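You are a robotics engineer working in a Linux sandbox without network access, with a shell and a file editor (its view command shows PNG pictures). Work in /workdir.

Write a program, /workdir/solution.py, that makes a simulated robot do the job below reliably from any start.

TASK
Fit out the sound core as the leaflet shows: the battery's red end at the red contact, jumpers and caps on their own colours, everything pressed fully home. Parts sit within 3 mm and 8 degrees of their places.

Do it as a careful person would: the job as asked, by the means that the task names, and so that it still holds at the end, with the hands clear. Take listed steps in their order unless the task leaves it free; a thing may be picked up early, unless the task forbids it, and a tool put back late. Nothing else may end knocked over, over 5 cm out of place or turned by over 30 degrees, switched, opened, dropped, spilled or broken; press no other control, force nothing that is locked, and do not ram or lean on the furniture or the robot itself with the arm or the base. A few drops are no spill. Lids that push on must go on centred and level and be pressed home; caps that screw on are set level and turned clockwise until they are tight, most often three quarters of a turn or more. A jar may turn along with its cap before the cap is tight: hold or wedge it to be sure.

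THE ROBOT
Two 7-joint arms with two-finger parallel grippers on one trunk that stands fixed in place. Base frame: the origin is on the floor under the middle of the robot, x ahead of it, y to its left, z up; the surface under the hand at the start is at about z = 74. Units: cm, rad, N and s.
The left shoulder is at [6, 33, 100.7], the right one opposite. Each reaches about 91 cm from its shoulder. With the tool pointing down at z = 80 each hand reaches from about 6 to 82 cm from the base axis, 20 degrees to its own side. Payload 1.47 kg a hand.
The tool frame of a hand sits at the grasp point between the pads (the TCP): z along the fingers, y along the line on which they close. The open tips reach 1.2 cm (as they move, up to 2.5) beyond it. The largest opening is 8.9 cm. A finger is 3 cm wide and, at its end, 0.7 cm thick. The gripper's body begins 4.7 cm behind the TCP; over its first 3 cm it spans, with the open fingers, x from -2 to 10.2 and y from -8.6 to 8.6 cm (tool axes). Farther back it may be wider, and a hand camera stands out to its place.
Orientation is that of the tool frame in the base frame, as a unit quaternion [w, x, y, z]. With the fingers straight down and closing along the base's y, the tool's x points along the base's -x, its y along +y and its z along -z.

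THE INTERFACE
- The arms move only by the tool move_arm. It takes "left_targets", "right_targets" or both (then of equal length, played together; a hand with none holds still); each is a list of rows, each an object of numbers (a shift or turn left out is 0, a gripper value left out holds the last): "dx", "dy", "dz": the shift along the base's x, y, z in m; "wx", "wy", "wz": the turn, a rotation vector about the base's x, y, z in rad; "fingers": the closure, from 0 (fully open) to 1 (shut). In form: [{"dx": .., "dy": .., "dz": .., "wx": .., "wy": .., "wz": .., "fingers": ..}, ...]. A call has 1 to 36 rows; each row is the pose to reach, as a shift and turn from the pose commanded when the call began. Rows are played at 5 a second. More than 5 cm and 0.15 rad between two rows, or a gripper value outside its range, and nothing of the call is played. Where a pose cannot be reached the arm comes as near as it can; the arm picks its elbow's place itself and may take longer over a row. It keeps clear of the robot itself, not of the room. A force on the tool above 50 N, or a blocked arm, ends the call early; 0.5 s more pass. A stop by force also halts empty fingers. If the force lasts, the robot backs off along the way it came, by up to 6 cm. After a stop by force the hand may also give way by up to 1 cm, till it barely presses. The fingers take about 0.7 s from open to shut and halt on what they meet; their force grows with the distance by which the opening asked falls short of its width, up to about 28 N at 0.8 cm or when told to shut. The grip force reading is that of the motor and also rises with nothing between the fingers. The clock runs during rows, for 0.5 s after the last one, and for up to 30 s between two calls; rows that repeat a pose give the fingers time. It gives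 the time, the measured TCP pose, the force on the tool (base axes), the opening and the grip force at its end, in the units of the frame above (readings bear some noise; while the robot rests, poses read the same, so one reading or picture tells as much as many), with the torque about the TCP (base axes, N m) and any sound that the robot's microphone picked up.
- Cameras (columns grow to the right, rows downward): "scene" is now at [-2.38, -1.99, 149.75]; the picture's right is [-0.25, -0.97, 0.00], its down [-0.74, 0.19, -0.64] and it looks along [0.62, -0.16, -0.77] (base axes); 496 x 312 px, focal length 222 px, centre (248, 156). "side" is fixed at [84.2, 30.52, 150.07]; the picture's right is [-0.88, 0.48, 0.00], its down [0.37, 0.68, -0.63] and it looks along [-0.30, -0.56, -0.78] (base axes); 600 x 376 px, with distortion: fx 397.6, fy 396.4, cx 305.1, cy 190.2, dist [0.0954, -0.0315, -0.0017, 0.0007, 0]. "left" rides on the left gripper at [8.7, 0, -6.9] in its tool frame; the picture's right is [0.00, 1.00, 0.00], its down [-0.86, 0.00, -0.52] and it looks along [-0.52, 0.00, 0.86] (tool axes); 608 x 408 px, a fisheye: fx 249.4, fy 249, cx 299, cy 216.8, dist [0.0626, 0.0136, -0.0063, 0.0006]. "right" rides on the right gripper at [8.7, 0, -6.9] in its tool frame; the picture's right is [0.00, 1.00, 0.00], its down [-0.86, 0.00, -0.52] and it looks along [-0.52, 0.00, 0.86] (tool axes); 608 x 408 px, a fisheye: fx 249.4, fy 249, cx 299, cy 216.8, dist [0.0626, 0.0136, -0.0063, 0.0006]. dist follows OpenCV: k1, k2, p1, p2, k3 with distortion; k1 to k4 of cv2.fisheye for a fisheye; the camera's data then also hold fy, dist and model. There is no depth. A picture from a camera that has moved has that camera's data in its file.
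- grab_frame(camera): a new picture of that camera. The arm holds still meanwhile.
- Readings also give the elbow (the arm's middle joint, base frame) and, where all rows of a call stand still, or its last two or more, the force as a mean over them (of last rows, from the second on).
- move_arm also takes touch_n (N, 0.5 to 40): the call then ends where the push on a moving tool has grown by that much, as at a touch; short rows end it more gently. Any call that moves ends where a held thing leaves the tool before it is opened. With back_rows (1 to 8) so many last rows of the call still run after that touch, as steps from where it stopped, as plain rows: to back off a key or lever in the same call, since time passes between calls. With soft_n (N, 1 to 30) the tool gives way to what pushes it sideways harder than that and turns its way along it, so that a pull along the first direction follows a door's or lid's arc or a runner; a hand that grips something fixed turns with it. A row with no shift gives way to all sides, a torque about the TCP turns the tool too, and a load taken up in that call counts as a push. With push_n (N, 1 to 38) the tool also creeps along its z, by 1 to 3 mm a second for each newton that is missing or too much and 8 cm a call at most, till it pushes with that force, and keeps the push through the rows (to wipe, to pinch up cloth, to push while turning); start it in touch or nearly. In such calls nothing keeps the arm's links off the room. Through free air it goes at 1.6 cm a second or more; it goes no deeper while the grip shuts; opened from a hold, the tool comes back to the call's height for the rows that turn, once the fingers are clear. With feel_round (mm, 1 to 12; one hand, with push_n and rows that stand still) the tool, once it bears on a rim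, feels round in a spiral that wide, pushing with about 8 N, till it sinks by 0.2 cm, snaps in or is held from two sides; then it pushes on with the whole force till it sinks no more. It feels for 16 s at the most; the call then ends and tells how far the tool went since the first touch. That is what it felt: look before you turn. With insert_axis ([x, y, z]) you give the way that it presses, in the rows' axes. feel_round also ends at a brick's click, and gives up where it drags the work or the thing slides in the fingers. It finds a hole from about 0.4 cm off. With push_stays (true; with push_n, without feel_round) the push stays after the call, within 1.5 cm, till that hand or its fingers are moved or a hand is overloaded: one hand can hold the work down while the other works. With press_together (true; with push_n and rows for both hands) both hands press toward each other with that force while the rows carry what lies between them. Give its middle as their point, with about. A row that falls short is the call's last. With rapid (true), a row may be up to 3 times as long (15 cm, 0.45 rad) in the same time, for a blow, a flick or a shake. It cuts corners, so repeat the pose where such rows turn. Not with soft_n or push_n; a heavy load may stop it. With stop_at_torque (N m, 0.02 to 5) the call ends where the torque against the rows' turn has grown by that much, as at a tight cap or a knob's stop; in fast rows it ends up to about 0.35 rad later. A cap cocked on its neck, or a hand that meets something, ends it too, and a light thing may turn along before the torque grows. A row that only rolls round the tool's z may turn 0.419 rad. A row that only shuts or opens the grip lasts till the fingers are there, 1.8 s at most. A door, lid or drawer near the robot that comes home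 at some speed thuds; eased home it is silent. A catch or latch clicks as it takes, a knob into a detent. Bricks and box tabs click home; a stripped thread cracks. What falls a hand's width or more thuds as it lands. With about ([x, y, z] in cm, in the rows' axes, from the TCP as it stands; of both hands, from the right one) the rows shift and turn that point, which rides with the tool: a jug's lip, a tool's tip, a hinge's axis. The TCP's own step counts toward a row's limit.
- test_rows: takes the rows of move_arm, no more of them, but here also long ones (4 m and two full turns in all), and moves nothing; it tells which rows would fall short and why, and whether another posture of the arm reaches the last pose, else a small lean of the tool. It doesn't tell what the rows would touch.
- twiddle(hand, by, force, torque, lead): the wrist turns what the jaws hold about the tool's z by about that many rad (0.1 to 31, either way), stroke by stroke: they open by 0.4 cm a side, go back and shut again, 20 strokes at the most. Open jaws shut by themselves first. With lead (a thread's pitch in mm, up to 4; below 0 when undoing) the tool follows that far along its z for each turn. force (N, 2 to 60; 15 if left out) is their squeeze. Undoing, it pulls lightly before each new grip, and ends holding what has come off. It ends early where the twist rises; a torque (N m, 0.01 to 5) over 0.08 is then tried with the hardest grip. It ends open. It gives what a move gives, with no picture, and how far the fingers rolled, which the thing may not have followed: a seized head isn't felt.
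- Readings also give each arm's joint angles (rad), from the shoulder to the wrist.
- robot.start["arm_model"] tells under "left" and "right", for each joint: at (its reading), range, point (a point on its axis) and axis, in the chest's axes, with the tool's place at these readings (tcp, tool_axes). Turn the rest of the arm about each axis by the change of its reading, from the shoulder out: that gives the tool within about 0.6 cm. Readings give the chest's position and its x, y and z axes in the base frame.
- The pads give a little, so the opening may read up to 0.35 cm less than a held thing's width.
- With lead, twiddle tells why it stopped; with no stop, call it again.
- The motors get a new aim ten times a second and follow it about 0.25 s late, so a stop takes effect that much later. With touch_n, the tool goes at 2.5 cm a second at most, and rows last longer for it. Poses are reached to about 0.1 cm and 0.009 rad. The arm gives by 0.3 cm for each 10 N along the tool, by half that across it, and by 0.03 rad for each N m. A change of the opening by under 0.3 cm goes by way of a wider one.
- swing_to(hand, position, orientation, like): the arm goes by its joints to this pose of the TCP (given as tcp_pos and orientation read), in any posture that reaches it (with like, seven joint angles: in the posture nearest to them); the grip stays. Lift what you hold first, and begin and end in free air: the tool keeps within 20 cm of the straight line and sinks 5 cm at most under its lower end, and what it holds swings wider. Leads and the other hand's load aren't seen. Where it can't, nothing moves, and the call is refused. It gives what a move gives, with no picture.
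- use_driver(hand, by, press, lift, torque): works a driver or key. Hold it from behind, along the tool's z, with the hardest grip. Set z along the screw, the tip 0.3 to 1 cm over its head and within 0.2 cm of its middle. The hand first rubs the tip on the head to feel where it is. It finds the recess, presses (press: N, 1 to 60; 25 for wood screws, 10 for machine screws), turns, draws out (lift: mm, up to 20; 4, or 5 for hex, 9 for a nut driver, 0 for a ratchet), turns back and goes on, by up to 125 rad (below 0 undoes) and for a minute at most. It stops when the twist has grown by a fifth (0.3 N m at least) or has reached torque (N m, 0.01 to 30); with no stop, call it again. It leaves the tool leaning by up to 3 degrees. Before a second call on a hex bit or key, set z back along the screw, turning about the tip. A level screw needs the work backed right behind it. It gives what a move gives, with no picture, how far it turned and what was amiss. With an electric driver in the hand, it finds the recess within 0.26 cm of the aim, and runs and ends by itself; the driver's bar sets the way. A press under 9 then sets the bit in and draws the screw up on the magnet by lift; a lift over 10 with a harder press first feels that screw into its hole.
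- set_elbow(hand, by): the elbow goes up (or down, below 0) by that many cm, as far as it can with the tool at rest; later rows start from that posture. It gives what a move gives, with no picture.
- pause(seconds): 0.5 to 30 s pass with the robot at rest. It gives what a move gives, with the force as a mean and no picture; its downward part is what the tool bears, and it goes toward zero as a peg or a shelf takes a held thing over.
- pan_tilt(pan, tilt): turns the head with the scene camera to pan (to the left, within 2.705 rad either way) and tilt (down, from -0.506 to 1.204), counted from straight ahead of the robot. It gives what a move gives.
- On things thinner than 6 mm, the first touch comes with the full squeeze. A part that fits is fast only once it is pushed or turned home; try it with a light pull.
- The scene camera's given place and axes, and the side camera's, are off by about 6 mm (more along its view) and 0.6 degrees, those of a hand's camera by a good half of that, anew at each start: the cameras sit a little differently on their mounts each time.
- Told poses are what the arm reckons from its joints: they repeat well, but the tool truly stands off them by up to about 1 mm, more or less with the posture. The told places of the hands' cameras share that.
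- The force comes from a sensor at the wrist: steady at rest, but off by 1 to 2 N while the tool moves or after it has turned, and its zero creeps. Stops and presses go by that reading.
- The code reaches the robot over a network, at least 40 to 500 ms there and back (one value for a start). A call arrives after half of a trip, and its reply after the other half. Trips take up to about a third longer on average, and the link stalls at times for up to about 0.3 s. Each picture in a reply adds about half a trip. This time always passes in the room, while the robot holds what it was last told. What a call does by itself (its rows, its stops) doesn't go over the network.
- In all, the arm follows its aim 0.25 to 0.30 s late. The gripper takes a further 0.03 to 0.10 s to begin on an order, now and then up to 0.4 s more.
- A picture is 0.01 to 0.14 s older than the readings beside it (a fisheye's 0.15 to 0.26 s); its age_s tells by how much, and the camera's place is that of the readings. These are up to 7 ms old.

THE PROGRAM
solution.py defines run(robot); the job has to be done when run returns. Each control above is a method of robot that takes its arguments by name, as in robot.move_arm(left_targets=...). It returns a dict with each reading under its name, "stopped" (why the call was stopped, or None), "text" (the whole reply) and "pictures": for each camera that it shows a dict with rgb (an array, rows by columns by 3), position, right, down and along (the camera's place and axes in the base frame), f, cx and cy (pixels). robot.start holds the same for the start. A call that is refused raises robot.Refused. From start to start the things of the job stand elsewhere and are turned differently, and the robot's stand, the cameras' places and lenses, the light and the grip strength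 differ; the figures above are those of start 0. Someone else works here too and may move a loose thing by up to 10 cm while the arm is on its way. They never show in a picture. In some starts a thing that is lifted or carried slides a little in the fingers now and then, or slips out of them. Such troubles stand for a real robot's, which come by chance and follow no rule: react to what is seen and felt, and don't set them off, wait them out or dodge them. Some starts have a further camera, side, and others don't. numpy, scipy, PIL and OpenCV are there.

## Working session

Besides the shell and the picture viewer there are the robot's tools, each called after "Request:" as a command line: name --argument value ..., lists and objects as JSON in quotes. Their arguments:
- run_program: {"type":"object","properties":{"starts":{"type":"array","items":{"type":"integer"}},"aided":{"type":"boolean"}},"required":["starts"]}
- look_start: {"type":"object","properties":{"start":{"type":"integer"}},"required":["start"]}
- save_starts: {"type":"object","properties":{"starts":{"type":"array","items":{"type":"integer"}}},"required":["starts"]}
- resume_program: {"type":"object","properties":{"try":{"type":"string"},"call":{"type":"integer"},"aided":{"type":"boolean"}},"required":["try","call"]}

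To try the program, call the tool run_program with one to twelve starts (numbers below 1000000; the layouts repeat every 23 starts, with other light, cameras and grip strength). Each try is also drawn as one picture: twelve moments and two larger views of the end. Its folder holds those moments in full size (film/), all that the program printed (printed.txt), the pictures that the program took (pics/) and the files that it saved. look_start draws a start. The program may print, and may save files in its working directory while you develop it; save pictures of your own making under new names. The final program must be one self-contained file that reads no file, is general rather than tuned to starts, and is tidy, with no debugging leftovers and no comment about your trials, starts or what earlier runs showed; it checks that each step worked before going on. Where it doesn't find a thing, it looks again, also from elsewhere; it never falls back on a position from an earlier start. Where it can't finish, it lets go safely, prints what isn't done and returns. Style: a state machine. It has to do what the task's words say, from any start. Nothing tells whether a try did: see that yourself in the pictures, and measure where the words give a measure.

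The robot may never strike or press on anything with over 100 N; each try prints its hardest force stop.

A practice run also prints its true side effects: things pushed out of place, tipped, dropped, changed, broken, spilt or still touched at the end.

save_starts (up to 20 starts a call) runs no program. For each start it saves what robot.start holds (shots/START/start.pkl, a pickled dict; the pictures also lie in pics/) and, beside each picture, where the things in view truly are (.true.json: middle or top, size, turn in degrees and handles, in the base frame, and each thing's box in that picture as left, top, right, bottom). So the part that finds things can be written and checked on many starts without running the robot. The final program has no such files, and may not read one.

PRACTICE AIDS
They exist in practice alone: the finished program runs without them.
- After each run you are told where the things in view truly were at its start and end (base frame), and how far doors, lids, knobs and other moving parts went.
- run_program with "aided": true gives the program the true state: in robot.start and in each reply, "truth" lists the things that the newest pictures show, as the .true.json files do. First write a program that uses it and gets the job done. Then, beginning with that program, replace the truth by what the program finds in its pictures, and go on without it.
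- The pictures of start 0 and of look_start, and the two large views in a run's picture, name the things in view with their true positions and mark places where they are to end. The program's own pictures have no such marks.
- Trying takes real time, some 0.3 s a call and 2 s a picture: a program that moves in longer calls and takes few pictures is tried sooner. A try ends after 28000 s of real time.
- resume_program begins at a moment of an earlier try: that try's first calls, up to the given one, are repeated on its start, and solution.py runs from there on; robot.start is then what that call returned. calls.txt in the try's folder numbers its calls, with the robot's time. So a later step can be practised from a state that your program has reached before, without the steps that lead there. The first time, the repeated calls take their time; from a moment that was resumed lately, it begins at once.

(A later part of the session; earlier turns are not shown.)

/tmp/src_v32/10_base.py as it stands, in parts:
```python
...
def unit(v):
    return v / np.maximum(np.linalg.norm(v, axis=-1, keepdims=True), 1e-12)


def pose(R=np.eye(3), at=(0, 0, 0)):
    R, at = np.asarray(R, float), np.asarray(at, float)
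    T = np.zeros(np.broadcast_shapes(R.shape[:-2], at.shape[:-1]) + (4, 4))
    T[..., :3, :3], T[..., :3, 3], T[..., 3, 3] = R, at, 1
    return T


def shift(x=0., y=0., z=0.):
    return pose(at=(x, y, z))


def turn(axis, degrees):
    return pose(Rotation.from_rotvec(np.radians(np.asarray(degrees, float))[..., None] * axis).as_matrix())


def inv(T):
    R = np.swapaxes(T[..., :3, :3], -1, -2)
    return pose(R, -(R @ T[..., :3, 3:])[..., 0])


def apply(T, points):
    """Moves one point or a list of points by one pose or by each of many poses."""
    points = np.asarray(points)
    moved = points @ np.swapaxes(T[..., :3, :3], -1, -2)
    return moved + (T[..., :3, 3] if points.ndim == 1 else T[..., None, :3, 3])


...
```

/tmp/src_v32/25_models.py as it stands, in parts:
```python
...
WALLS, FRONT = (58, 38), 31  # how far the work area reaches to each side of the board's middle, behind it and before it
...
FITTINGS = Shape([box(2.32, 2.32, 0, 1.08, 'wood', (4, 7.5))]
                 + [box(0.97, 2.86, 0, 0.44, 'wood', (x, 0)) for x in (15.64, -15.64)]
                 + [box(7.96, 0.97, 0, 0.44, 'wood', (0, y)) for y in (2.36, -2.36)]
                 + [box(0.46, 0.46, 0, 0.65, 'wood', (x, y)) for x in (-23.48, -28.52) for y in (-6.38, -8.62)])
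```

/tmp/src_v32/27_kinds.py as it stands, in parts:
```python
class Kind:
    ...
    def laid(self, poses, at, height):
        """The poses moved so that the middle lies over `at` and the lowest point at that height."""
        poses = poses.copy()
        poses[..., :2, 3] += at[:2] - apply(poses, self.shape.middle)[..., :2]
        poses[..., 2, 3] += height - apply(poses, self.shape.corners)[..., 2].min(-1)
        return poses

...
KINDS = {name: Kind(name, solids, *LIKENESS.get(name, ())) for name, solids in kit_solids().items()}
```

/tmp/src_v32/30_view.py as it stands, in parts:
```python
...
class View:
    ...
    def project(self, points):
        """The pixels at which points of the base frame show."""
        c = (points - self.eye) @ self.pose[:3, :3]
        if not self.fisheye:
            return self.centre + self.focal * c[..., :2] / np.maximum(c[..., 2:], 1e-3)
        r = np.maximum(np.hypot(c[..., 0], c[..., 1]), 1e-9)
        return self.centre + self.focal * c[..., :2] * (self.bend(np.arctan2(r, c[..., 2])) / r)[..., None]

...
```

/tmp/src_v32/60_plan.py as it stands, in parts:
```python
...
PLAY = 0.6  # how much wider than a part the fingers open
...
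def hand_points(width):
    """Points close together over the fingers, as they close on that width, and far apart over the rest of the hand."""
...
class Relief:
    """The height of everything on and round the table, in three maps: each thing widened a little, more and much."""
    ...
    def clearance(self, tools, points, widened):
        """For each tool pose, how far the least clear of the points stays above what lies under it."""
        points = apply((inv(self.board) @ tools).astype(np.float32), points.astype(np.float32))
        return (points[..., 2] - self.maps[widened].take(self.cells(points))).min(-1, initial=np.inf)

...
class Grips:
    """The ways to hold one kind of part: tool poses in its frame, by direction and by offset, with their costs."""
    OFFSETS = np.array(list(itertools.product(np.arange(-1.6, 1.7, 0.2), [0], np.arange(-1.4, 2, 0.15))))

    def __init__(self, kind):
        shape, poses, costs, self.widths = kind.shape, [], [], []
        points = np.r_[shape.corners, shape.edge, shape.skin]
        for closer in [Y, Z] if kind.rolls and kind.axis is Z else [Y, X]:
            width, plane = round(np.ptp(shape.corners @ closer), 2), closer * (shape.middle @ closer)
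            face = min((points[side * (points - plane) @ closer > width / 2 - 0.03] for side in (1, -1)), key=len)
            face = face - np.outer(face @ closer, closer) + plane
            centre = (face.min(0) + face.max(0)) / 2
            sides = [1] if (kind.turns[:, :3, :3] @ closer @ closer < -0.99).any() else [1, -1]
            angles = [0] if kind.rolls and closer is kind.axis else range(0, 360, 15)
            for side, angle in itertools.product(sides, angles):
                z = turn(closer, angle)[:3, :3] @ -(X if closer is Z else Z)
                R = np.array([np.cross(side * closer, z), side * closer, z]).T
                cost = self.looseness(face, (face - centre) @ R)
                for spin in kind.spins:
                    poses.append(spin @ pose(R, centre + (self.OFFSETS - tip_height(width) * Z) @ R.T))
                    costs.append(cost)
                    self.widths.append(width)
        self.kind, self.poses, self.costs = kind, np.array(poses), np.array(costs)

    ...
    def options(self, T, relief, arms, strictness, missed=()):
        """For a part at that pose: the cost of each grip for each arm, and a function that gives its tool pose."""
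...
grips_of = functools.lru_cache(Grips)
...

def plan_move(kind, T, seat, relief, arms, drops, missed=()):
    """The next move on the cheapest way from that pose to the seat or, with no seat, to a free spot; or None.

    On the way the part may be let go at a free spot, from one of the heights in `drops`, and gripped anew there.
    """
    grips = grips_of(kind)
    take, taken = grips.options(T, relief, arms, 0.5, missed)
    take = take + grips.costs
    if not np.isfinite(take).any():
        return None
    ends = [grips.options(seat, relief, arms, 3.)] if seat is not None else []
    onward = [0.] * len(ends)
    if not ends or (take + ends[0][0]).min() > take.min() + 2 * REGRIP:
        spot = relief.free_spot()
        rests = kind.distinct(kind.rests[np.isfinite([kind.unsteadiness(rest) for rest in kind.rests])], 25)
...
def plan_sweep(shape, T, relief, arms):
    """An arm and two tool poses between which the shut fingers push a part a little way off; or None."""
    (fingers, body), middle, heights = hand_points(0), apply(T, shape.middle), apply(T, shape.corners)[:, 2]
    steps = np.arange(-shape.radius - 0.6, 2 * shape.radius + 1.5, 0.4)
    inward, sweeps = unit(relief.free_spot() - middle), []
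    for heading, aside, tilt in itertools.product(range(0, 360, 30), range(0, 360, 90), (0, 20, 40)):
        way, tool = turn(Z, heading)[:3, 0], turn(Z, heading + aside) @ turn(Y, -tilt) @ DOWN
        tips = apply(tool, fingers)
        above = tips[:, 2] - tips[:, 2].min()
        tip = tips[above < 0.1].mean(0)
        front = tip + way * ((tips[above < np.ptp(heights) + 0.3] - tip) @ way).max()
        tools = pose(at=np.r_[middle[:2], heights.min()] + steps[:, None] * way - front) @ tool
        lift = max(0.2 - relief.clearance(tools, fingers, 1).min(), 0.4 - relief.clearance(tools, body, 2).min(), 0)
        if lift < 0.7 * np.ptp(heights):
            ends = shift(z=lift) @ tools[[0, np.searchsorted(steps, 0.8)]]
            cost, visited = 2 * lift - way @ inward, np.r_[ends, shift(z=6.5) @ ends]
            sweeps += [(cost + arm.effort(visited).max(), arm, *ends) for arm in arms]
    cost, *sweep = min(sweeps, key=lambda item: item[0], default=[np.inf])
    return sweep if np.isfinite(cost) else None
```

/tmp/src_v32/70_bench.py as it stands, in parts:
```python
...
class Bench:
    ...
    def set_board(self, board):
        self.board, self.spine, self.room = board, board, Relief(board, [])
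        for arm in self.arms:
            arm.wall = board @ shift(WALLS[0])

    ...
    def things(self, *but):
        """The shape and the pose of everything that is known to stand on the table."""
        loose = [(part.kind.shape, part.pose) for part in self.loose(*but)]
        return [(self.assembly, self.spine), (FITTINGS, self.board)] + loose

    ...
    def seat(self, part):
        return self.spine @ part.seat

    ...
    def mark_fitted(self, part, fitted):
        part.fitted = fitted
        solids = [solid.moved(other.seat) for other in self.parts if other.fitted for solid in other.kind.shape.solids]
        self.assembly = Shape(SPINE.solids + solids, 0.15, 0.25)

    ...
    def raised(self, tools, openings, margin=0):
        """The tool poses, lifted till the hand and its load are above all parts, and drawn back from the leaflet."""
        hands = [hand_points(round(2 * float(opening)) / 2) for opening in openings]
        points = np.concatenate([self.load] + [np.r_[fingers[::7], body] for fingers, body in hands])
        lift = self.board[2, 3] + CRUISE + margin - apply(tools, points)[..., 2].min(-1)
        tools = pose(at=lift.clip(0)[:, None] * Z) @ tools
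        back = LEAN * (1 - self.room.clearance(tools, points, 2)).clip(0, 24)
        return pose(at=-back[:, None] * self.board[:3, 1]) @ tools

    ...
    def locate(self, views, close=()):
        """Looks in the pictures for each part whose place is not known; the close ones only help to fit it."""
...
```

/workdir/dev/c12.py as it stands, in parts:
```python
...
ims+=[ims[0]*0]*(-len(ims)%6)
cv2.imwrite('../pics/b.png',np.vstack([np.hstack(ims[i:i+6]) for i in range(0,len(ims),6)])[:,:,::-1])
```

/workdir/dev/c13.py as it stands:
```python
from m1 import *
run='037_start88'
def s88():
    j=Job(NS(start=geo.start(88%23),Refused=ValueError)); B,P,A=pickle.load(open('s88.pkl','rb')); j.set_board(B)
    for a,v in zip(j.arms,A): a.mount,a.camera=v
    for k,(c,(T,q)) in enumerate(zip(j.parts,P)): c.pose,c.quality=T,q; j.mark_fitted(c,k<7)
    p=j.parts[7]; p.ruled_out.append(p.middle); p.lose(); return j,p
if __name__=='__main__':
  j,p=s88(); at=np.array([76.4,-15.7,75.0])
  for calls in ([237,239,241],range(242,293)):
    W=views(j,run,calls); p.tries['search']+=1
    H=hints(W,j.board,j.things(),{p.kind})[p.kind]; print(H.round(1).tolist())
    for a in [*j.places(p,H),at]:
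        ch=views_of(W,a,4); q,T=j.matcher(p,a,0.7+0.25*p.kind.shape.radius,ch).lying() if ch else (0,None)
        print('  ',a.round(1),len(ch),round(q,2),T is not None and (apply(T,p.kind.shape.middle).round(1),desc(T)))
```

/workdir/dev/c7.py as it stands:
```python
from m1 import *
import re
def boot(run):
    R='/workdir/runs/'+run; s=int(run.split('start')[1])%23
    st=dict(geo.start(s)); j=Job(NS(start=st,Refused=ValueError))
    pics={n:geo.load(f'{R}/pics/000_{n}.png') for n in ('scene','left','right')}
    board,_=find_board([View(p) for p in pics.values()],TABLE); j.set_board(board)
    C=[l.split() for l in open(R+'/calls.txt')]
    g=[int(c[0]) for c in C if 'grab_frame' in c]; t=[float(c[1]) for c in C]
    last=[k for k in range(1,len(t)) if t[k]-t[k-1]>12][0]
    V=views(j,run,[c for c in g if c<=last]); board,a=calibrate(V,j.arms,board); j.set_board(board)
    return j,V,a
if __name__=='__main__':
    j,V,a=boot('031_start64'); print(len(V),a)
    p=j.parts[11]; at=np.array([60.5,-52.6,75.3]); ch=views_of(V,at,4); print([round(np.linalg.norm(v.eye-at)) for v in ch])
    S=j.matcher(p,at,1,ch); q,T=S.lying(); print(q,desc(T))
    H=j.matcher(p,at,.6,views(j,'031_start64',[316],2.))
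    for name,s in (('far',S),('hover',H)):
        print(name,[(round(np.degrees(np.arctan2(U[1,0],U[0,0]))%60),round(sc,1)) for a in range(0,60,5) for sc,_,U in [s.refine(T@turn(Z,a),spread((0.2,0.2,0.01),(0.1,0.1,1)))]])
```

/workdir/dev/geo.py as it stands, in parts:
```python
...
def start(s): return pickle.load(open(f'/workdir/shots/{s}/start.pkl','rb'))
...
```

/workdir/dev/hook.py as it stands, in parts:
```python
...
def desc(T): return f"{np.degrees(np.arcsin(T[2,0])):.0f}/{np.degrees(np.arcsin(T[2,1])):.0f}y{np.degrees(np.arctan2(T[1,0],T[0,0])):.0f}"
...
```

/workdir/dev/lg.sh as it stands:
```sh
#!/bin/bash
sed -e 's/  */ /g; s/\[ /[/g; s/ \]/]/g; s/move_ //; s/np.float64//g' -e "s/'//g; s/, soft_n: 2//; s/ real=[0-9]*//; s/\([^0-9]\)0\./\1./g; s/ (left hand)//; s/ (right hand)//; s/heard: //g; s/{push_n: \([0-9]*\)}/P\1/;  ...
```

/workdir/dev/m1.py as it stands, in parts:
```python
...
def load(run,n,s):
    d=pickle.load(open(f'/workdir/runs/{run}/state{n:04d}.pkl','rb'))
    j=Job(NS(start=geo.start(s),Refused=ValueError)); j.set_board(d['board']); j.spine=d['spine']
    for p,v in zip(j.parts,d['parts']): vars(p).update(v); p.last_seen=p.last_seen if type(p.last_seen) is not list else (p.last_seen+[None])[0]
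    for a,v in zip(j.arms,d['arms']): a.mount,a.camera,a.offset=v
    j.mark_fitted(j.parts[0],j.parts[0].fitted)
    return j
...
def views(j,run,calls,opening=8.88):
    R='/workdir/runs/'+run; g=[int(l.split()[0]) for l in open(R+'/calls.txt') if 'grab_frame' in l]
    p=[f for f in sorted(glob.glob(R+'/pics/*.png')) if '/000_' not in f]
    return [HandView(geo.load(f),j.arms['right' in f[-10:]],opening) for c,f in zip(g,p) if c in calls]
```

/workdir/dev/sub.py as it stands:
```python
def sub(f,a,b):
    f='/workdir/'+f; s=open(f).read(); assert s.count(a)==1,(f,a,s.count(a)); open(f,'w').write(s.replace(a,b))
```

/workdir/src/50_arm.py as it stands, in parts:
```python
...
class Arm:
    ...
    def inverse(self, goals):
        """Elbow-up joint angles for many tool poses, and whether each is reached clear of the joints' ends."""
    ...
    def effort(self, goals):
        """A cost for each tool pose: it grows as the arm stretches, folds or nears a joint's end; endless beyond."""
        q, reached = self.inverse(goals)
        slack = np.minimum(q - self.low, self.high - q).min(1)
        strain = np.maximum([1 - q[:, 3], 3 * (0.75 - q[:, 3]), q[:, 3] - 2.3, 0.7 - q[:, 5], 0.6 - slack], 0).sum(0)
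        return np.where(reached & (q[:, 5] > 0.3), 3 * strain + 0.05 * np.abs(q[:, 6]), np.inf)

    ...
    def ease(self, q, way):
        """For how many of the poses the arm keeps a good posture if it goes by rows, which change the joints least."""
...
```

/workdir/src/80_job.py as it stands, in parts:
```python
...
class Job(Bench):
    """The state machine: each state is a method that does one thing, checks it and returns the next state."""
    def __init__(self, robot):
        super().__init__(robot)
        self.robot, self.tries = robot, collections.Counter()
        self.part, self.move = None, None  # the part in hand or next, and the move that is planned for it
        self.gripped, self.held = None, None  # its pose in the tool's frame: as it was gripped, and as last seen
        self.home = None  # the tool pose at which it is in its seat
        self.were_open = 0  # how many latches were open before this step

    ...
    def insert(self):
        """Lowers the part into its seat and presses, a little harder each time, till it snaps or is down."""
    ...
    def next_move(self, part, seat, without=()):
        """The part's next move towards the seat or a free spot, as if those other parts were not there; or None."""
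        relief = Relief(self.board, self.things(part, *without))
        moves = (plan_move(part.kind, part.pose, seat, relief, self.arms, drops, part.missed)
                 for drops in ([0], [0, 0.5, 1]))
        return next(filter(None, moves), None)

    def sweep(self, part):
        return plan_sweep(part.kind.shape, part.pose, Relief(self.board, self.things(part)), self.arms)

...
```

```bash
cd /workdir/dev; export OMP_NUM_THREADS=1 OPENBLAS_NUM_THREADS=1; cat > c14.py <<'E'
from c13 import *
j,p=s88(); W=views(j,run,[237,239,241]); j.locate(W); print(p.quality,p.middle,desc(p.pose)); T=p.pose
pickle.dump(T,open('s88T.pkl','wb'))
g=grips_of(p.kind); relief=Relief(j.board,j.things(p))
print(j.next_move(p,j.seat(p)) is not None, j.sweep(p) is not None)
for S in T@p.kind.turns:
  for a in range(len(g.poses)):
    u=np.isfinite(g.costs[a])
    if not u.any(): continue
    tools=S@g.poses[a,u]; t=tools[0]
    if abs(t[2,1])<.7 and t[2,2]<-.45:
        f,b=hand_points(g.widths[a])
        print(a,g.widths[a],desc(t),[arm.effort(tools[:1]).round(1)[0] for arm in j.arms],relief.clearance(tools,f,0).max().round(2),relief.clearance(tools,b,2).max().round(2))
E
python c14.py | sed 's/np.float64//g'
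cat > c15.py <<'E'
from c7 import *
run='037_start85'
j,V,a=boot(run); j.locate(V[:12],V[12:]); print(a,[round(float(p.quality),2) for p in j.parts])
pickle.dump((j.board,[(c.pose,c.quality) for c in j.parts],[(a.mount,a.camera) for a in j.arms]),open('s85.pkl','wb'))
E
python c15.py
```

```text
0.4883679729887954 [ 76.356 -15.696  74.928] -0/-0y104
False False
0 1.6 0/-0y-76 [(inf), (inf)] 1.53 -2.36
1 1.6 15/-0y-76 [(inf), (inf)] 1.55 -1.84
2 1.6 30/-0y-76 [(inf), (inf)] 1.48 -1.6
3 1.6 45/-0y-76 [(inf), (inf)] 1.47 -2.11
4 1.6 60/-0y-76 [(inf), (inf)] 1.44 -2.96
20 1.6 -60/-0y-76 [(inf), (inf)] 1.44 -12.33
21 1.6 -45/-0y-76 [(inf), (inf)] 1.47 -6.55
22 1.6 -30/-0y-76 [(inf), (inf)] 1.48 -4.79
23 1.6 -15/-0y-76 [(inf), (inf)] 1.55 -3.43
24 1.2 -0/-0y-166 [(inf), (inf)] 1.53 3.63
25 1.2 15/-0y-166 [(inf), (inf)] 1.5 -2.75
26 1.2 30/-0y-166 [(inf), (inf)] 1.46 -11.93
27 1.2 45/-0y-166 [(inf), (inf)] 1.4 -45.22
28 1.2 60/-0y-166 [(inf), (inf)] 1.14 -52.89
44 1.2 -60/-0y-166 [(inf), (inf)] 1.44 -6.13
45 1.2 -45/-0y-166 [(inf), (inf)] 1.44 -2.54
46 1.2 -30/-0y-166 [(inf), (inf)] 1.46 1.77
47 1.2 -15/-0y-166 [(inf), (inf)] 1.49 4.75
0 1.6 -0/0y104 [(inf), (inf)] 1.53 -2.36
1 1.6 15/0y104 [(inf), (inf)] 1.55 -3.43
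2 1.6 30/0y104 [(inf), (inf)] 1.48 -4.79
3 1.6 45/0y104 [(inf), (inf)] 1.47 -6.55
4 1.6 60/0y104 [(inf), (inf)] 1.44 -12.33
20 1.6 -60/0y104 [(inf), (inf)] 1.44 -3.85
21 1.6 -45/0y104 [(inf), (inf)] 1.47 -2.11
22 1.6 -30/0y104 [(inf), (inf)] 1.48 -1.6
23 1.6 -15/0y104 [(inf), (inf)] 1.55 -1.84
24 1.2 0/0y14 [(inf), (0.5)] 1.53 -7.06
25 1.2 15/0y14 [(inf), (0.3)] 1.49 0.27
26 1.2 30/0y14 [(inf), (inf)] 1.46 4.35
27 1.2 45/0y14 [(inf), (inf)] 1.44 3.33
28 1.2 60/0y14 [(inf), (inf)] 1.44 0.16
44 1.2 -60/0y14 [(inf), (inf)] 1.14 -52.89
45 1.2 -45/0y14 [(inf), (inf)] 1.4 -45.22
46 1.2 -30/0y14 [(inf), (inf)] 1.46 -19.08
47 1.2 -15/0y14 [(inf), (inf)] 1.5 -13.58
0.5058465260943331 [0.56, 0.59, 0.51, 0.55, 0.55, 0.58, 0.57, 0.53, 0.46, 0.76, 0.65, 0.64, 0.65, 0.63, 0.61]
```

```bash
cd /workdir/dev; export OMP_NUM_THREADS=1 OPENBLAS_NUM_THREADS=1; sort ../runs/037_start85/printed.txt | uniq -c; head -8 ../runs/037_start85/printed.txt; cat > c16.py <<'E'
from m1 import *
np.set_printoptions(precision=2,suppress=True,linewidth=200)
run='037_start85'
def s85():
    j=Job(NS(start=geo.start(85%23),Refused=ValueError)); B,P,A=pickle.load(open('s85.pkl','rb')); j.set_board(B)
    for a,v in zip(j.arms,A): a.mount,a.camera=v
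    for k,(c,(T,q)) in enumerate(zip(j.parts,P)): c.pose,c.quality=T,q; j.mark_fitted(c,k<14)
    arm=j.arm=j.arms[1]; v=views(j,run,[416])[0]; arm.pose=arm.told=v.tool; arm.joints=arm.inverse(v.tool[None])[0][0]; arm.opening=3.2
    return j,j.parts[14],arm
if __name__=='__main__':
    j,p,arm=s85(); print(p.middle,desc(p.pose),arm.pose[:3,3],desc(arm.pose),arm.joints)
    m=j.next_move(p,j.seat(p)); take=m.take; print(m.arm.hand,m.width,take[:3,3],desc(take),desc(m.put),m.seats)
    back = pose(at=(p.kind.shape.radius + 0.6) * unit(Z - take[2, 1] * take[:3, 1])); goal=back@take; op=[3.2,m.width+PLAY]
    pickle.dump((goal,op),open('s85g.pkl','wb'))
    ends=j.raised(np.array([arm.pose, goal]), op); print(arm.inverse(ends),arm.inverse(np.array([take,shift(z=6.5)@take])))
    way = j.raised(arm.way(*ends), op); easy=arm.ease(arm.joints, way); print(easy)
    po,re=arm.inverse(j.raised(way, op, 5))
    for k,T in enumerate(way): print(k,T[:3,3],desc(T),po[k],re[k],k+arm.ease(po[k],way[k:]))
E
python c16.py
```

```text
      1 Mishap: the battery has slid in the fingers.
      1 Mishap: the blue cap did not go in.
      1 Mishap: the fingers did not get hold of the blue cap.
      2 Mishap: the right hand did not get to its goal (out of reach).
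      1 Not done: a part has not snapped home.
      1 Not done: the cage is not fitted.
Mishap: the battery has slid in the fingers.
Mishap: the fingers did not get hold of the blue cap.
Mishap: the blue cap did not go in.
Mishap: the right hand did not get to its goal (out of reach).
Mishap: the right hand did not get to its goal (out of reach).
Not done: the cage is not fitted.
Not done: a part has not snapped home.
[ 46.36 -36.13  75.39] -85/5y-49 [ 61.   -17.09  83.28] -30/-0y-90 [0.12 0.48 0.   1.86 0.72 0.87 1.19]
right 2.8 [ 45.27 -37.46  77.61] -30/10y-148 60/0y-45 False
(array([[ 0.12,  0.48,  0.  ,  1.86,  0.72,  0.87,  1.19],
       [-0.49, -0.44,  0.  ,  2.95,  0.86,  0.76,  1.36]]), array([ True,  True])) (array([[-0.27,  0.14,  0.  ,  2.57,  1.2 ,  0.56,  1.18],
       [-0.3 , -0.08,  0.  ,  2.6 ,  0.95,  0.66,  1.44]]), array([ True,  True]))
9
0 [ 61.   -17.09  83.31] -30/-0y-90 [0.11 0.4  0.   1.83 0.66 0.96 1.27] True 9
1 [ 59.6  -20.06  83.32] -31/1y-94 [0.06 0.34 0.   1.93 0.68 0.93 1.28] True 9
2 [ 57.94 -22.86  83.33] -31/1y-99 [0.01 0.27 0.   2.02 0.7  0.91 1.28] True 9
3 [ 56.04 -25.46  83.35] -31/2y-104 [-0.04  0.2   0.    2.11  0.71  0.89  1.29] True 9
4 [ 53.95 -27.84  83.36] -31/3y-109 [-0.09  0.13  0.    2.21  0.73  0.88  1.3 ] True 9
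5 [ 51.67 -29.99  83.38] -31/4y-114 [-0.14  0.06  0.    2.3   0.74  0.86  1.31] True 9
6 [ 49.26 -31.89  83.39] -31/5y-119 [-0.19 -0.02  0.    2.39  0.75  0.85  1.32] True 9
7 [ 46.73 -33.53  83.4 ] -31/6y-124 [-0.24 -0.1   0.    2.48  0.76  0.85  1.34] True 9
8 [ 32.13 -34.94  83.42] -31/6y-128 [-1.   -1.25  0.    3.01  0.45  1.58  1.14] False 8
9 [ 29.48 -36.06  83.44] -31/7y-133 [-1.23 -1.3   0.    3.01  0.39  1.7   1.03] False 9
10 [ 26.82 -36.93  83.45] -30/8y-138 [-1.45 -1.3   0.    3.01  0.33  1.77  0.91] False 10
11 [ 24.18 -37.54  83.47] -30/9y-143 [-1.66 -1.28  0.    3.01  0.26  1.81  0.79] False 11
12 [ 21.58 -37.92  83.48] -30/10y-148 [-1.85 -1.23  0.    3.01  0.19  1.81  0.68] False 12
```

```bash
cd /workdir; export OMP_NUM_THREADS=1 OPENBLAS_NUM_THREADS=1; cat > /tmp/e.py <<'E'
import sys; sys.path.insert(0,'dev')
from sub import sub
sub('src/70_bench.py','''are above all parts, and drawn back from the leaflet."""''','''are above all parts, and kept off wall and leaflet."""''')
sub('src/70_bench.py',"""        tools = pose(at=lift.clip(0)[:, None] * Z) @ tools
""","""        aside = apply(inv(self.board) @ tools, points)[..., 0].max(-1) - WALLS[0] + 1.5
        tools = pose(at=lift.clip(0)[:, None] * Z - aside.clip(0)[:, None] * self.board[:3, 0]) @ tools
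""")
sub('src/60_plan.py','''    """The ways to hold one kind of part: tool poses in its frame, by direction and by offset, with their costs."""''','''    """The ways to hold one kind of part: tool poses in its frame, `step` degrees apart and by offset, with costs."""''')
sub('src/60_plan.py',"    def __init__(self, kind):\n        shape, poses","    def __init__(self, kind, step):\n        shape, poses")
sub('src/60_plan.py',"else range(0, 360, 15)","else range(0, 360, step)")
sub('src/60_plan.py',"def plan_move(kind, T, seat, relief, arms, drops, missed=()):","def plan_move(grips, T, seat, relief, arms, drops, missed):")
sub('src/60_plan.py',"    grips = grips_of(kind)\n    take, taken = grips.options(T, relief, arms, 0.5, missed)","    kind, (take, taken) = grips.kind, grips.options(T, relief, arms, 0.5, missed)")
sub('src/80_job.py',"""        moves = (plan_move(part.kind, part.pose, seat, relief, self.arms, drops, part.missed)
                 for drops in ([0], [0, 0.5, 1]))""","""        moves = (plan_move(grips_of(part.kind, step), part.pose, seat, relief, self.arms, drops, part.missed)
                 for step in (15, 5) for drops in ([0], [0, 0.5, 1]))""")
E
python /tmp/e.py; grep -n "grips_of" src/*; head -20 dev/eng.py | cut -c1-160; cd dev
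cat > c17.py <<'E'
from c16 import *
j,p,arm=s85(); goal,op=pickle.load(open('s85g.pkl','rb'))
pts=np.concatenate([np.r_[f[::7],b] for f,b in (hand_points(3.0),hand_points(3.5))]); print('wall',apply(inv(j.board)@goal,pts)[:,0].max())
ends=j.raised(np.array([arm.pose, goal]), op); way = j.raised(arm.way(*ends), op); print(goal[:3,3],way[-1,:3,3],arm.ease(arm.joints, way),arm.inverse(way)[1].all())
import c13
j,p=c13.s88(); p.pose=pickle.load(open('s88T.pkl','rb')); t=time.time(); m=j.next_move(p,j.seat(p)); print(time.time()-t,m and (m.arm.hand,desc(m.take),desc(m.put),m.seats))
take=m.take; back = pose(at=(p.kind.shape.radius + 0.6) * unit(Z - take[2, 1] * take[:3, 1])); R=j.raised(np.array([back@take]),[m.width+PLAY]); print(take[:3,3],R[0,:3,3],m.arm.inverse(np.array([take,back@take,R[0]])))
E
python c17.py
```

```text
src/60_plan.py:140:grips_of = functools.lru_cache(Grips)
src/80_job.py:321:        moves = (plan_move(grips_of(part.kind, step), part.pose, seat, relief, self.arms, drops, part.missed)
import sys,glob,json,pickle,time,os
sys.path.insert(0,'/workdir/dev')
import geo
from geo import save
for f in sorted(glob.glob(os.environ.get('SRC','/workdir/src')+'/*.py')): exec(compile(open(f).read(),f,'exec'))
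np.set_printoptions(precision=3,suppress=True,linewidth=170)
def truth(s):
    seen={}
    for f in sorted(glob.glob(f'/workdir/shots/{s}/pics/*.true.json')):
        for t in json.load(open(f))['things']: seen[(t['name'],tuple(t['centre']))]=t
    return list(seen.values())
def overlay(view,items,centre,half,n=256,hiders=(),gamma=.8):
    c=view.project(np.asarray(centre,float)); k=half*249/np.linalg.norm(centre-view.eye); s=n/(2*k)
    A=np.array([[s,0,n/2-s*c[0]],[0,s,n/2-s*c[1]]])
    im=cv2.warpAffine(view.rgb,A,(n,n),flags=cv2.INTER_CUBIC); im=(255*(np.clip(im,0,255)/255)**gamma).astype(np.uint8)
    for shape,T in items:
        e=Edges(view,shape,T,2,hiders); a=e.agreement()
        for p,g in zip(e.pixels@A[:,:2].T+A[:,2],a):
            cv2.circle(im,(int(p[0]*16),int(p[1]*16)),10,(0,255,0) if g>.4 else (255,0,255),-1,cv2.LINE_AA,4)
    return im
wall 58.49492470017046
[ 45.58 -37.86  80.56] [ 45.58 -35.87  83.47] 13 True
13.081621885299683 ('right', '25/0y14', '25/0y120', False)
[ 75.43 -15.92  77.31] [ 75.43 -15.92  83.25] (array([[ 0.24,  0.84,  0.  ,  1.56, -0.01,  0.31,  0.01],
       [ 0.24,  0.8 ,  0.  ,  1.57, -0.  ,  0.34,  0.01],
       [ 0.24,  0.72,  0.  ,  1.57, -0.  ,  0.41,  0.01]]), array([ True,  True,  True]))
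```

```bash
cd /workdir/dev; export OMP_NUM_THREADS=1 OPENBLAS_NUM_THREADS=1; cat > c18.py <<'E'
from m1 import *
import c13
j,p=c13.s88(); B0=j.board; rng=np.random.default_rng(int(sys.argv[1])); out=[]; t0=time.time(); N=collections.Counter()
while time.time()-t0<100:
    dx=rng.choice([0,5]); dy=rng.choice([0,10,20,30]); j.set_board(shift(dx,dy,0)@B0); relief=Relief(j.board,[(j.assembly,j.spine),(FITTINGS,j.board)])
    for _ in range(4):
        part=j.parts[rng.integers(15)]; k=part.kind; rest=k.rests[0] if rng.random()<.6 else k.rests[rng.integers(len(k.rests))]
        T=k.laid((turn(Z,rng.uniform(0,360))@rest)[None],apply(j.board,[rng.uniform(-20,20),rng.uniform(14.5,17.3),0]),j.board[2,3]-1.1)[0]
        y=apply(inv(j.board)@T,k.shape.corners)[:,1]
        if y.max()>18 or y.min()<12.1: continue
        r=next((str(s) for s in (15,5) if np.isfinite(grips_of(k,s).options(T,relief,j.arms,.5)[0]+grips_of(k,s).costs).any()),None) or ('sweep' if plan_sweep(k.shape,T,relief,j.arms) else 'NONE')
        N[dx,r]+=1
        if r=='NONE': out.append((j.board,k.name,T)); print(k.name,dx,apply(T,k.shape.middle).round(0),apply(inv(j.board)@T,k.shape.middle)[:2].round(1),desc(T))
print(sorted((int(a),b,n) for (a,b),n in N.items())); pickle.dump(out,open(f'none{sys.argv[1]}.pkl','wb'))
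E
python c18.py 1 > o1.txt & python c18.py 2 > o2.txt; wait; tail -n 22 o1.txt o2.txt
```

```text
==> o1.txt <==
red jumper 0 [ 78. -11.  75.] [-9.6 16.9] 0/-90y-177
red jumper 0 [78. -4. 75.] [-16.7  17.1] 0/-90y151
white jumper 5 [ 82. -13.  75.] [ 2.4 16.2] 0/-90y34
clip 5 [ 82. -38.  75.] [18.2 16.3] 0/-90y163
clip 5 [81. 12. 75.] [-2.3 15.7] 0/-90y11
switch block 5 [ 82. -15.  76.] [-5.7 15.9] 90/0y-97
sound card 5 [81. -9. 75.] [-11.5  15.3] 0/90y15
cutoff pin 0 [ 77. -24.  75.] [ 3.9 16.1] 0/-90y-166
clip 5 [ 82. -19.  75.] [ 9.  16.4] 0/-90y-3
crystal 5 [81. -7. 75.] [ 7.3 15.5] nan/0y89
battery 0 [ 77. -20.  75.] [19.9 15.9] 0/0y-83
clip 5 [ 83. -15.  75.] [ 4.8 16.9] 0/-90y-2
blue cap 5 [ 83. -34.  75.] [13.3 16.9] 0/-90y178
cutoff pin 0 [ 76. -22.  75.] [ 1.9 15.5] 0/-90y-166
switch block 5 [81. 28. 76.] [-18.2  15.6] 90/0y94
cutoff pin 5 [ 83. -12.  75.] [ 1.9 17. ] 0/-90y-2
[(0, '15', 230), (0, '5', 12), (0, 'NONE', 5), (0, 'sweep', 4), (5, '15', 246), (5, '5', 14), (5, 'NONE', 11), (5, 'sweep', 7)]

==> o2.txt <==
clip 5 [ 82. -37.  75.] [16.5 16.6] 0/-90y13
cutoff pin 5 [ 82. -34.  75.] [13.9 16.3] 0/-90y178
clip 5 [ 81. -37.  75.] [16.6 15.6] 0/nany13
clip 0 [ 78. -27.  75.] [ 7.2 17.2] 0/-90y17
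white jumper 0 [ 77. -13.  75.] [-6.8 16.7] -90/0y-93
blue cap 0 [77. 13. 75.] [-13.7  15.8] 0/-90y-9
crystal 5 [ 82. -18.  75.] [-2.7 16.2] nan/0y61
white jumper 5 [82. 10. 75.] [ 0.  16.5] -90/0y83
red jumper 0 [ 76. -28.  75.] [18.3 15.6] -90/0y101
clip 5 [82. 13. 75.] [-2.8 16.4] 0/-90y-165
clip 5 [81. 20. 74.] [-19.8  14.8] -90/0y63
battery 0 [ 77. -14.  75.] [-6.  16.2] 0/0y-81
battery 0 [76. 16. 75.] [-6.  15.3] 0/0y-108
clip 5 [83. 10. 75.] [-19.8  16.8] 0/-90y-177
red jumper 5 [83. 18. 75.] [-8.4 17. ] 0/-90y162
cutoff pin 5 [ 83. -16.  75.] [15.4 16.9] 0/-90y24
blue cap 5 [83. -6. 75.] [ 5.9 16.8] 0/-90y-64
[(0, '15', 200), (0, '5', 15), (0, 'NONE', 6), (0, 'sweep', 7), (5, '15', 276), (5, '5', 6), (5, 'NONE', 11), (5, 'sweep', 4)]/workdir/dev/m1.py:2: RuntimeWarning: invalid value encountered in arcsin
  def desc(T): return f"{np.degrees(np.arcsin(T[2,0])):.0f}/{np.degrees(np.arcsin(T[2,1])):.0f}y{np.degrees(np.arctan2(T[1,0],T[0,0])):.0f}"
/workdir/dev/m1.py:2: RuntimeWarning: invalid value encountered in arcsin
  def desc(T): return f"{np.degrees(np.arcsin(T[2,0])):.0f}/{np.degrees(np.arcsin(T[2,1])):.0f}y{np.degrees(np.arctan2(T[1,0],T[0,0])):.0f}"
```

```bash
cd /workdir; export OMP_NUM_THREADS=1 OPENBLAS_NUM_THREADS=1; cat > /tmp/e.py <<'E'
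import sys; sys.path.insert(0,'dev')
from sub import sub
sub('src/60_plan.py',"""range(0, 360, 30), range(0, 360, 90), (0, 20, 40)):""","""range(0, 360, 15), range(0, 360, 90), (0, 10, 18, 25, 40)):""")
sub('src/60_plan.py',"""        lift = max(0.2 - relief.clearance(tools, fingers, 1).min(), 0.4 - relief.clearance(tools, body, 2).min(), 0)
        if lift < 0.7 * np.ptp(heights):
            ends = shift(z=lift) @ tools[[0, np.searchsorted(steps, 0.8)]]
""","""        made = tools[steps < 1]
        lift = max(0.2 - relief.clearance(tools, fingers, 1).min(), 0.4 - relief.clearance(made, body, 2).min(), 0)
        if lift < 0.7 * np.ptp(heights):
            ends = shift(z=lift) @ made[[0, -1]]
""")
E
python /tmp/e.py; cd dev; cat > c19.py <<'E'
from m1 import *
import c13,warnings; warnings.simplefilter('ignore')
j,p=c13.s88()
for B,name,T in pickle.load(open(f'none{sys.argv[1]}.pkl','rb')):
    j.set_board(B); relief=Relief(j.board,[(j.assembly,j.spine),(FITTINGS,j.board)]); k=KINDS[name]; t=time.time(); s=plan_sweep(k.shape,T,relief,j.arms)
    print(name,apply(T,k.shape.middle).round(0),s and (desc(s[1]),((s[2]-s[1])[:3,3]).round(1).tolist()),round(time.time()-t))
E
python c19.py 1 > o1.txt & python c19.py 2 > o2.txt; wait; cat o1.txt o2.txt
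```

```text
red jumper [ 78. -11.  75.] None 0
red jumper [78. -4. 75.] None 0
white jumper [ 82. -13.  75.] None 0
clip [ 82. -38.  75.] None 0
clip [81. 12. 75.] ('25/0y-0', [0.0, -3.2, 0.0]) 0
switch block [ 82. -15.  76.] ('25/0y-0', [0.0, 4.0, 0.0]) 0
sound card [81. -9. 75.] ('25/0y-0', [0.0, 4.4, 0.0]) 0
cutoff pin [ 77. -24.  75.] None 0
clip [ 82. -19.  75.] None 0
crystal [81. -7. 75.] ('40/0y-15', [0.7, 2.7, 0.0]) 0
battery [ 77. -20.  75.] None 0
clip [ 83. -15.  75.] None 0
blue cap [ 83. -34.  75.] None 0
cutoff pin [ 76. -22.  75.] ('40/0y60', [1.4, 2.4, 0.0]) 0
switch block [81. 28. 76.] ('25/0y-0', [0.0, -4.0, 0.0]) 1
cutoff pin [ 83. -12.  75.] None 0
clip [ 82. -37.  75.] None 0
cutoff pin [ 82. -34.  75.] None 0
clip [ 81. -37.  75.] ('25/0y-0', [0.0, 3.2, 0.0]) 0
clip [ 78. -27.  75.] None 0
white jumper [ 77. -13.  75.] None 0
blue cap [77. 13. 75.] ('40/0y-60', [1.2, -2.1, 0.0]) 0
crystal [ 82. -18.  75.] None 0
white jumper [82. 10. 75.] None 0
red jumper [ 76. -28.  75.] None 0
clip [82. 13. 75.] None 0
clip [81. 20. 74.] ('40/0y-75', [0.8, -3.1, 0.0]) 0
battery [ 77. -14.  75.] None 0
battery [76. 16. 75.] ('25/0y-0', [0.0, -4.8, 0.0]) 0
clip [83. 10. 75.] None 0
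red jumper [83. 18. 75.] None 0
cutoff pin [ 83. -16.  75.] None 0
blue cap [83. -6. 75.] None 0
```

```bash
cd /workdir/runs; awk '$1>=248 && $1<=366 {printf "%s:%.1f%s ", $1, $2-t, ($4=="grab_frame"?"G":($4=="swing_to"?"S":""))} {t=$2}' 037_start85/calls.txt; echo; cd ../dev; export OMP_NUM_THREADS=1; cat > c20.py <<'E'
from c16 import *
j,p,arm=s85(); at=np.array([60.9,-5.8,78.]); calls=[251,254,256,262,273,275,281,291,301,307,309,313,315,317,319,325,345,348,350,357,363,366,372,379]; ims=[]
for c,v in zip(calls,views(j,run,calls)):
    a=at if np.linalg.norm((v.tool[:3,3]-at)[:2])<6 or c in (309,313,315,317) else np.r_[v.tool[:2,3],76]
    u=v.project(a); d=np.linalg.norm(v.eye-a)
    k=5*249/d; s=220/(2*k); A=np.array([[s,0,110-s*u[0]],[0,s,110-s*u[1]]]); im=cv2.warpAffine(v.rgb,A,(220,220),flags=cv2.INTER_CUBIC).clip(0,255).astype(np.uint8).copy()
    cv2.putText(im,f'{c} {v.tool[:3,3].round().astype(int)}',(3,14),0,.5,(255,0,0)); ims.append(im)
cv2.imwrite('../pics/b.png',np.vstack([np.hstack(ims[i:i+6]) for i in range(0,len(ims),6)])[:,:,::-1])
E
python c20.py
```

```text
248:0.1G 249:4.8 250:3.9 251:0.1G 252:3.6 253:3.9 254:0.1G 255:3.7 256:0.2G 257:2.7 258:1.3 259:1.5 260:3.9 261:2.4 262:0.2G 263:1.4 264:2.2 265:1.9 266:1.8 267:1.9 268:1.9 269:1.7 270:1.2 271:1.3 272:1.5 273:0.1G 274:5.8 275:0.1G 276:3.0 277:1.2 278:1.5 279:3.3 280:2.0 281:0.2G 282:1.4 283:3.0 284:1.9 285:1.9 286:1.8 287:1.7 288:1.1 289:1.2 290:1.5 291:0.2G 292:4.5 293:4.5 294:4.7 295:1.3 296:1.8 297:1.3 298:1.2 299:1.5 300:5.0 301:0.1G 302:3.6 303:1.3 304:1.2 305:1.5 306:2.1 307:0.1G 308:3.2 309:0.2G 310:2.9 311:1.8S 312:3.0 313:0.2G 314:2.6 315:0.1G 316:2.2 317:0.1G 318:3.7 319:0.2G 320:3.3 321:1.3 322:1.7 323:2.9 324:2.0 325:0.2G 326:1.3 327:2.3 328:1.9 329:1.8 330:1.9 331:1.9 332:1.8 333:1.9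 334:1.9 335:3.6 336:1.3 337:1.1 338:2.9 339:3.0 340:1.5 341:1.3 342:1.5 343:3.5 344:3.0 345:0.2G 346:4.4 347:4.6 348:0.2G 349:5.0 350:0.1G 351:3.6 352:1.2 353:1.7 354:3.5 355:1.9 356:2.0 357:0.1G 358:1.6 359:3.2 360:1.3 361:1.0 362:1.5 363:0.2G 364:6.2 365:3.7 366:0.2G 
```

View /workdir/pics/b.png

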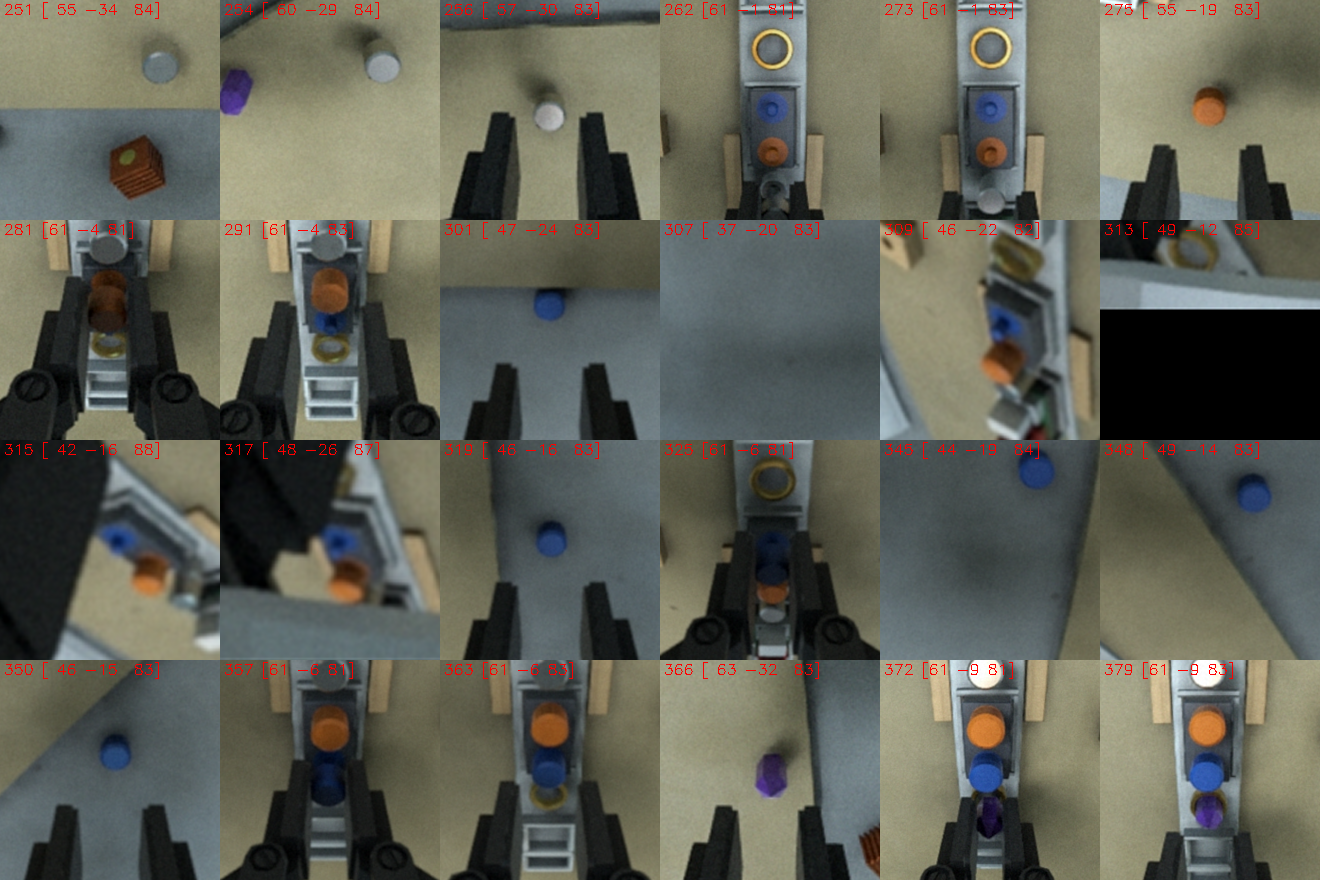

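```bash
cd /workdir/dev; export OMP_NUM_THREADS=1 OPENBLAS_NUM_THREADS=1; cat > c21.py <<'E'
from c7 import *
run='037_start82'
j,V,a=boot(run); j.locate(V[:12],V[12:]); p=j.parts[11]; print(a,p.quality,p.middle,desc(p.pose))
pickle.dump((j.board,[(c.pose,c.quality) for c in j.parts],[(a.mount,a.camera) for a in j.arms]),open('s82.pkl','wb'))
g=[int(l.split()[0]) for l in open('../runs/'+run+'/calls.txt') if 'grab_frame' in l]; calls=[c for c in g if c>270]; ims=[]
for c,v in zip(calls,views(j,run,calls)):
    for at in (np.array([60.9,-23.8,77.5]),np.array([72.1,-8.8,76.4])):
      if np.linalg.norm((v.tool[:3,3]-at)[:2])<7:
        u=v.project(at); d=np.linalg.norm(v.eye-at)
        k=3*249/d; s=220/(2*k); A=np.array([[s,0,110-s*u[0]],[0,s,110-s*u[1]]]); im=cv2.warpAffine(v.rgb,A,(220,220),flags=cv2.INTER_CUBIC); im=(255*(im.clip(0,255)/255)**.6).astype(np.uint8).copy()
        cv2.putText(im,f'{c} {desc(v.tool)}',(3,14),0,.5,(255,0,0)); ims.append(im)
ims+=[ims[0]*0]*(-len(ims)%6)
cv2.imwrite('../pics/b.png',np.vstack([np.hstack(ims[i:i+6]) for i in range(0,len(ims),6)])[:,:,::-1])
E
python c21.py; cat ../src/27_kinds.py
```

```text
0.5246698174464929 0.5803086212242974 [72.136 -8.881 76.387] 0/-0y50


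class Kind:
    """One sort of part: its shape, the turns that leave it as it is, and the ways in which it can lie."""

    def __init__(self, name, solids, axis=Z, folds=1, two_faced=False):
        self.name, self.shape, self.axis = name, Shape(solids), axis
        self.round, self.rolls = folds == ROUND, folds >= 6
        turns = turn(axis, np.arange(folds) * 360 / folds)
        turns = np.r_[turns, turns @ turn(Z, 180)] if two_faced else turns
        self.turns = shift(*self.shape.middle) @ turns @ shift(*-self.shape.middle)
        self.spins = turn(Z, range(0, 360 // folds, 15) if self.rolls else [0])  # these change only how it looks
        self.tells = [paint for paint in self.shape.paint_names if (self.shape.skin_paint == paint).mean() > 0.08]
        self.faint = self.tells[0] in ('steel', 'white')  # its colour hardly stands out from the table's
        rests = [swing_onto(down, -Z) for down in (-Z, Z, Y, -Y, X, -X)]
        self.rests = self.distinct([turn(Z, yaw) @ rest for rest in rests for yaw in range(0, 360, 15)], 5)

    def distinct(self, poses, degrees):
        """The poses without those that, but for one of the part's turns, are near an earlier one."""
        kept = np.empty((0, 4, 4))
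        for T in poses:
            if not (angle_between(kept[:, None], T @ self.turns) < degrees).any():
                kept = np.r_[kept, T[None]]
        return kept

    def laid(self, poses, at, height):
        """The poses moved so that the middle lies over `at` and the lowest point at that height."""
        poses = poses.copy()
        poses[..., :2, 3] += at[:2] - apply(poses, self.shape.middle)[..., :2]
        poses[..., 2, 3] += height - apply(poses, self.shape.corners)[..., 2].min(-1)
        return poses

    def nearest(self, T, goal):
        """The pose nearest to T that puts the part at the goal."""
        if not self.round:
            goals = goal @ self.turns
            return goals[angle_between(goals, T).argmin()]
        T = swing_onto(T[:3, :3] @ self.axis, goal[:3, :3] @ self.axis) @ T
        return shift(*apply(goal, self.shape.middle) - apply(T, self.shape.middle)) @ T

    def rolled_level(self, T):
        """A round part that lies on its side, rolled so that its y is level; any other pose as it is."""
        axis = T[:3, :3] @ self.axis
        if not self.round or abs(axis[2]) > 0.98:
            return T
        level = unit(np.cross(Z, axis))
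        roll = turn(self.axis, np.degrees(np.arctan2(np.cross(T[:3, 1], level) @ axis, T[:3, 1] @ level)))
        return T @ shift(*self.shape.middle) @ roll @ shift(*-self.shape.middle)

    def unsteadiness(self, T):
        """A cost for leaving the part in that pose: none on a broad foot, endless where it would topple."""
        corners = apply(T, self.shape.corners) - apply(T, self.shape.middle)
        foot = corners[corners[:, 2] < corners[:, 2].min() + 0.03]
        if self.rolls and abs(T[2, :3] @ self.axis) < 0.1:
            return 1.
        lean = (foot @ turn(Z, np.arange(0, 360, 15))[:, :3, 0].T).max(0).min() / -corners[:, 2].min()
        return 0. if lean > 0.3 else 12. if lean > 0.12 else np.inf


# The turns that leave a part as it is: the axis, how many fit into a full turn, and whether its two ends are alike.
ROUND = 24
LIKENESS = {'speaker': (X, 4, True), 'lens': (X, 4, True), 'light module': (X, 4, True), 'battery': (X, ROUND),
            'clip': (Z, 2), 'red jumper': (Z, 2), 'white jumper': (Z, 2), 'crystal': (Z, 6), 'cutoff pin': (Z, ROUND),
            'orange cap': (Z, ROUND), 'blue cap': (Z, ROUND), 'cage': (Z, 6)}
KINDS = {name: Kind(name, solids, *LIKENESS.get(name, ())) for name, solids in kit_solids().items()}
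```

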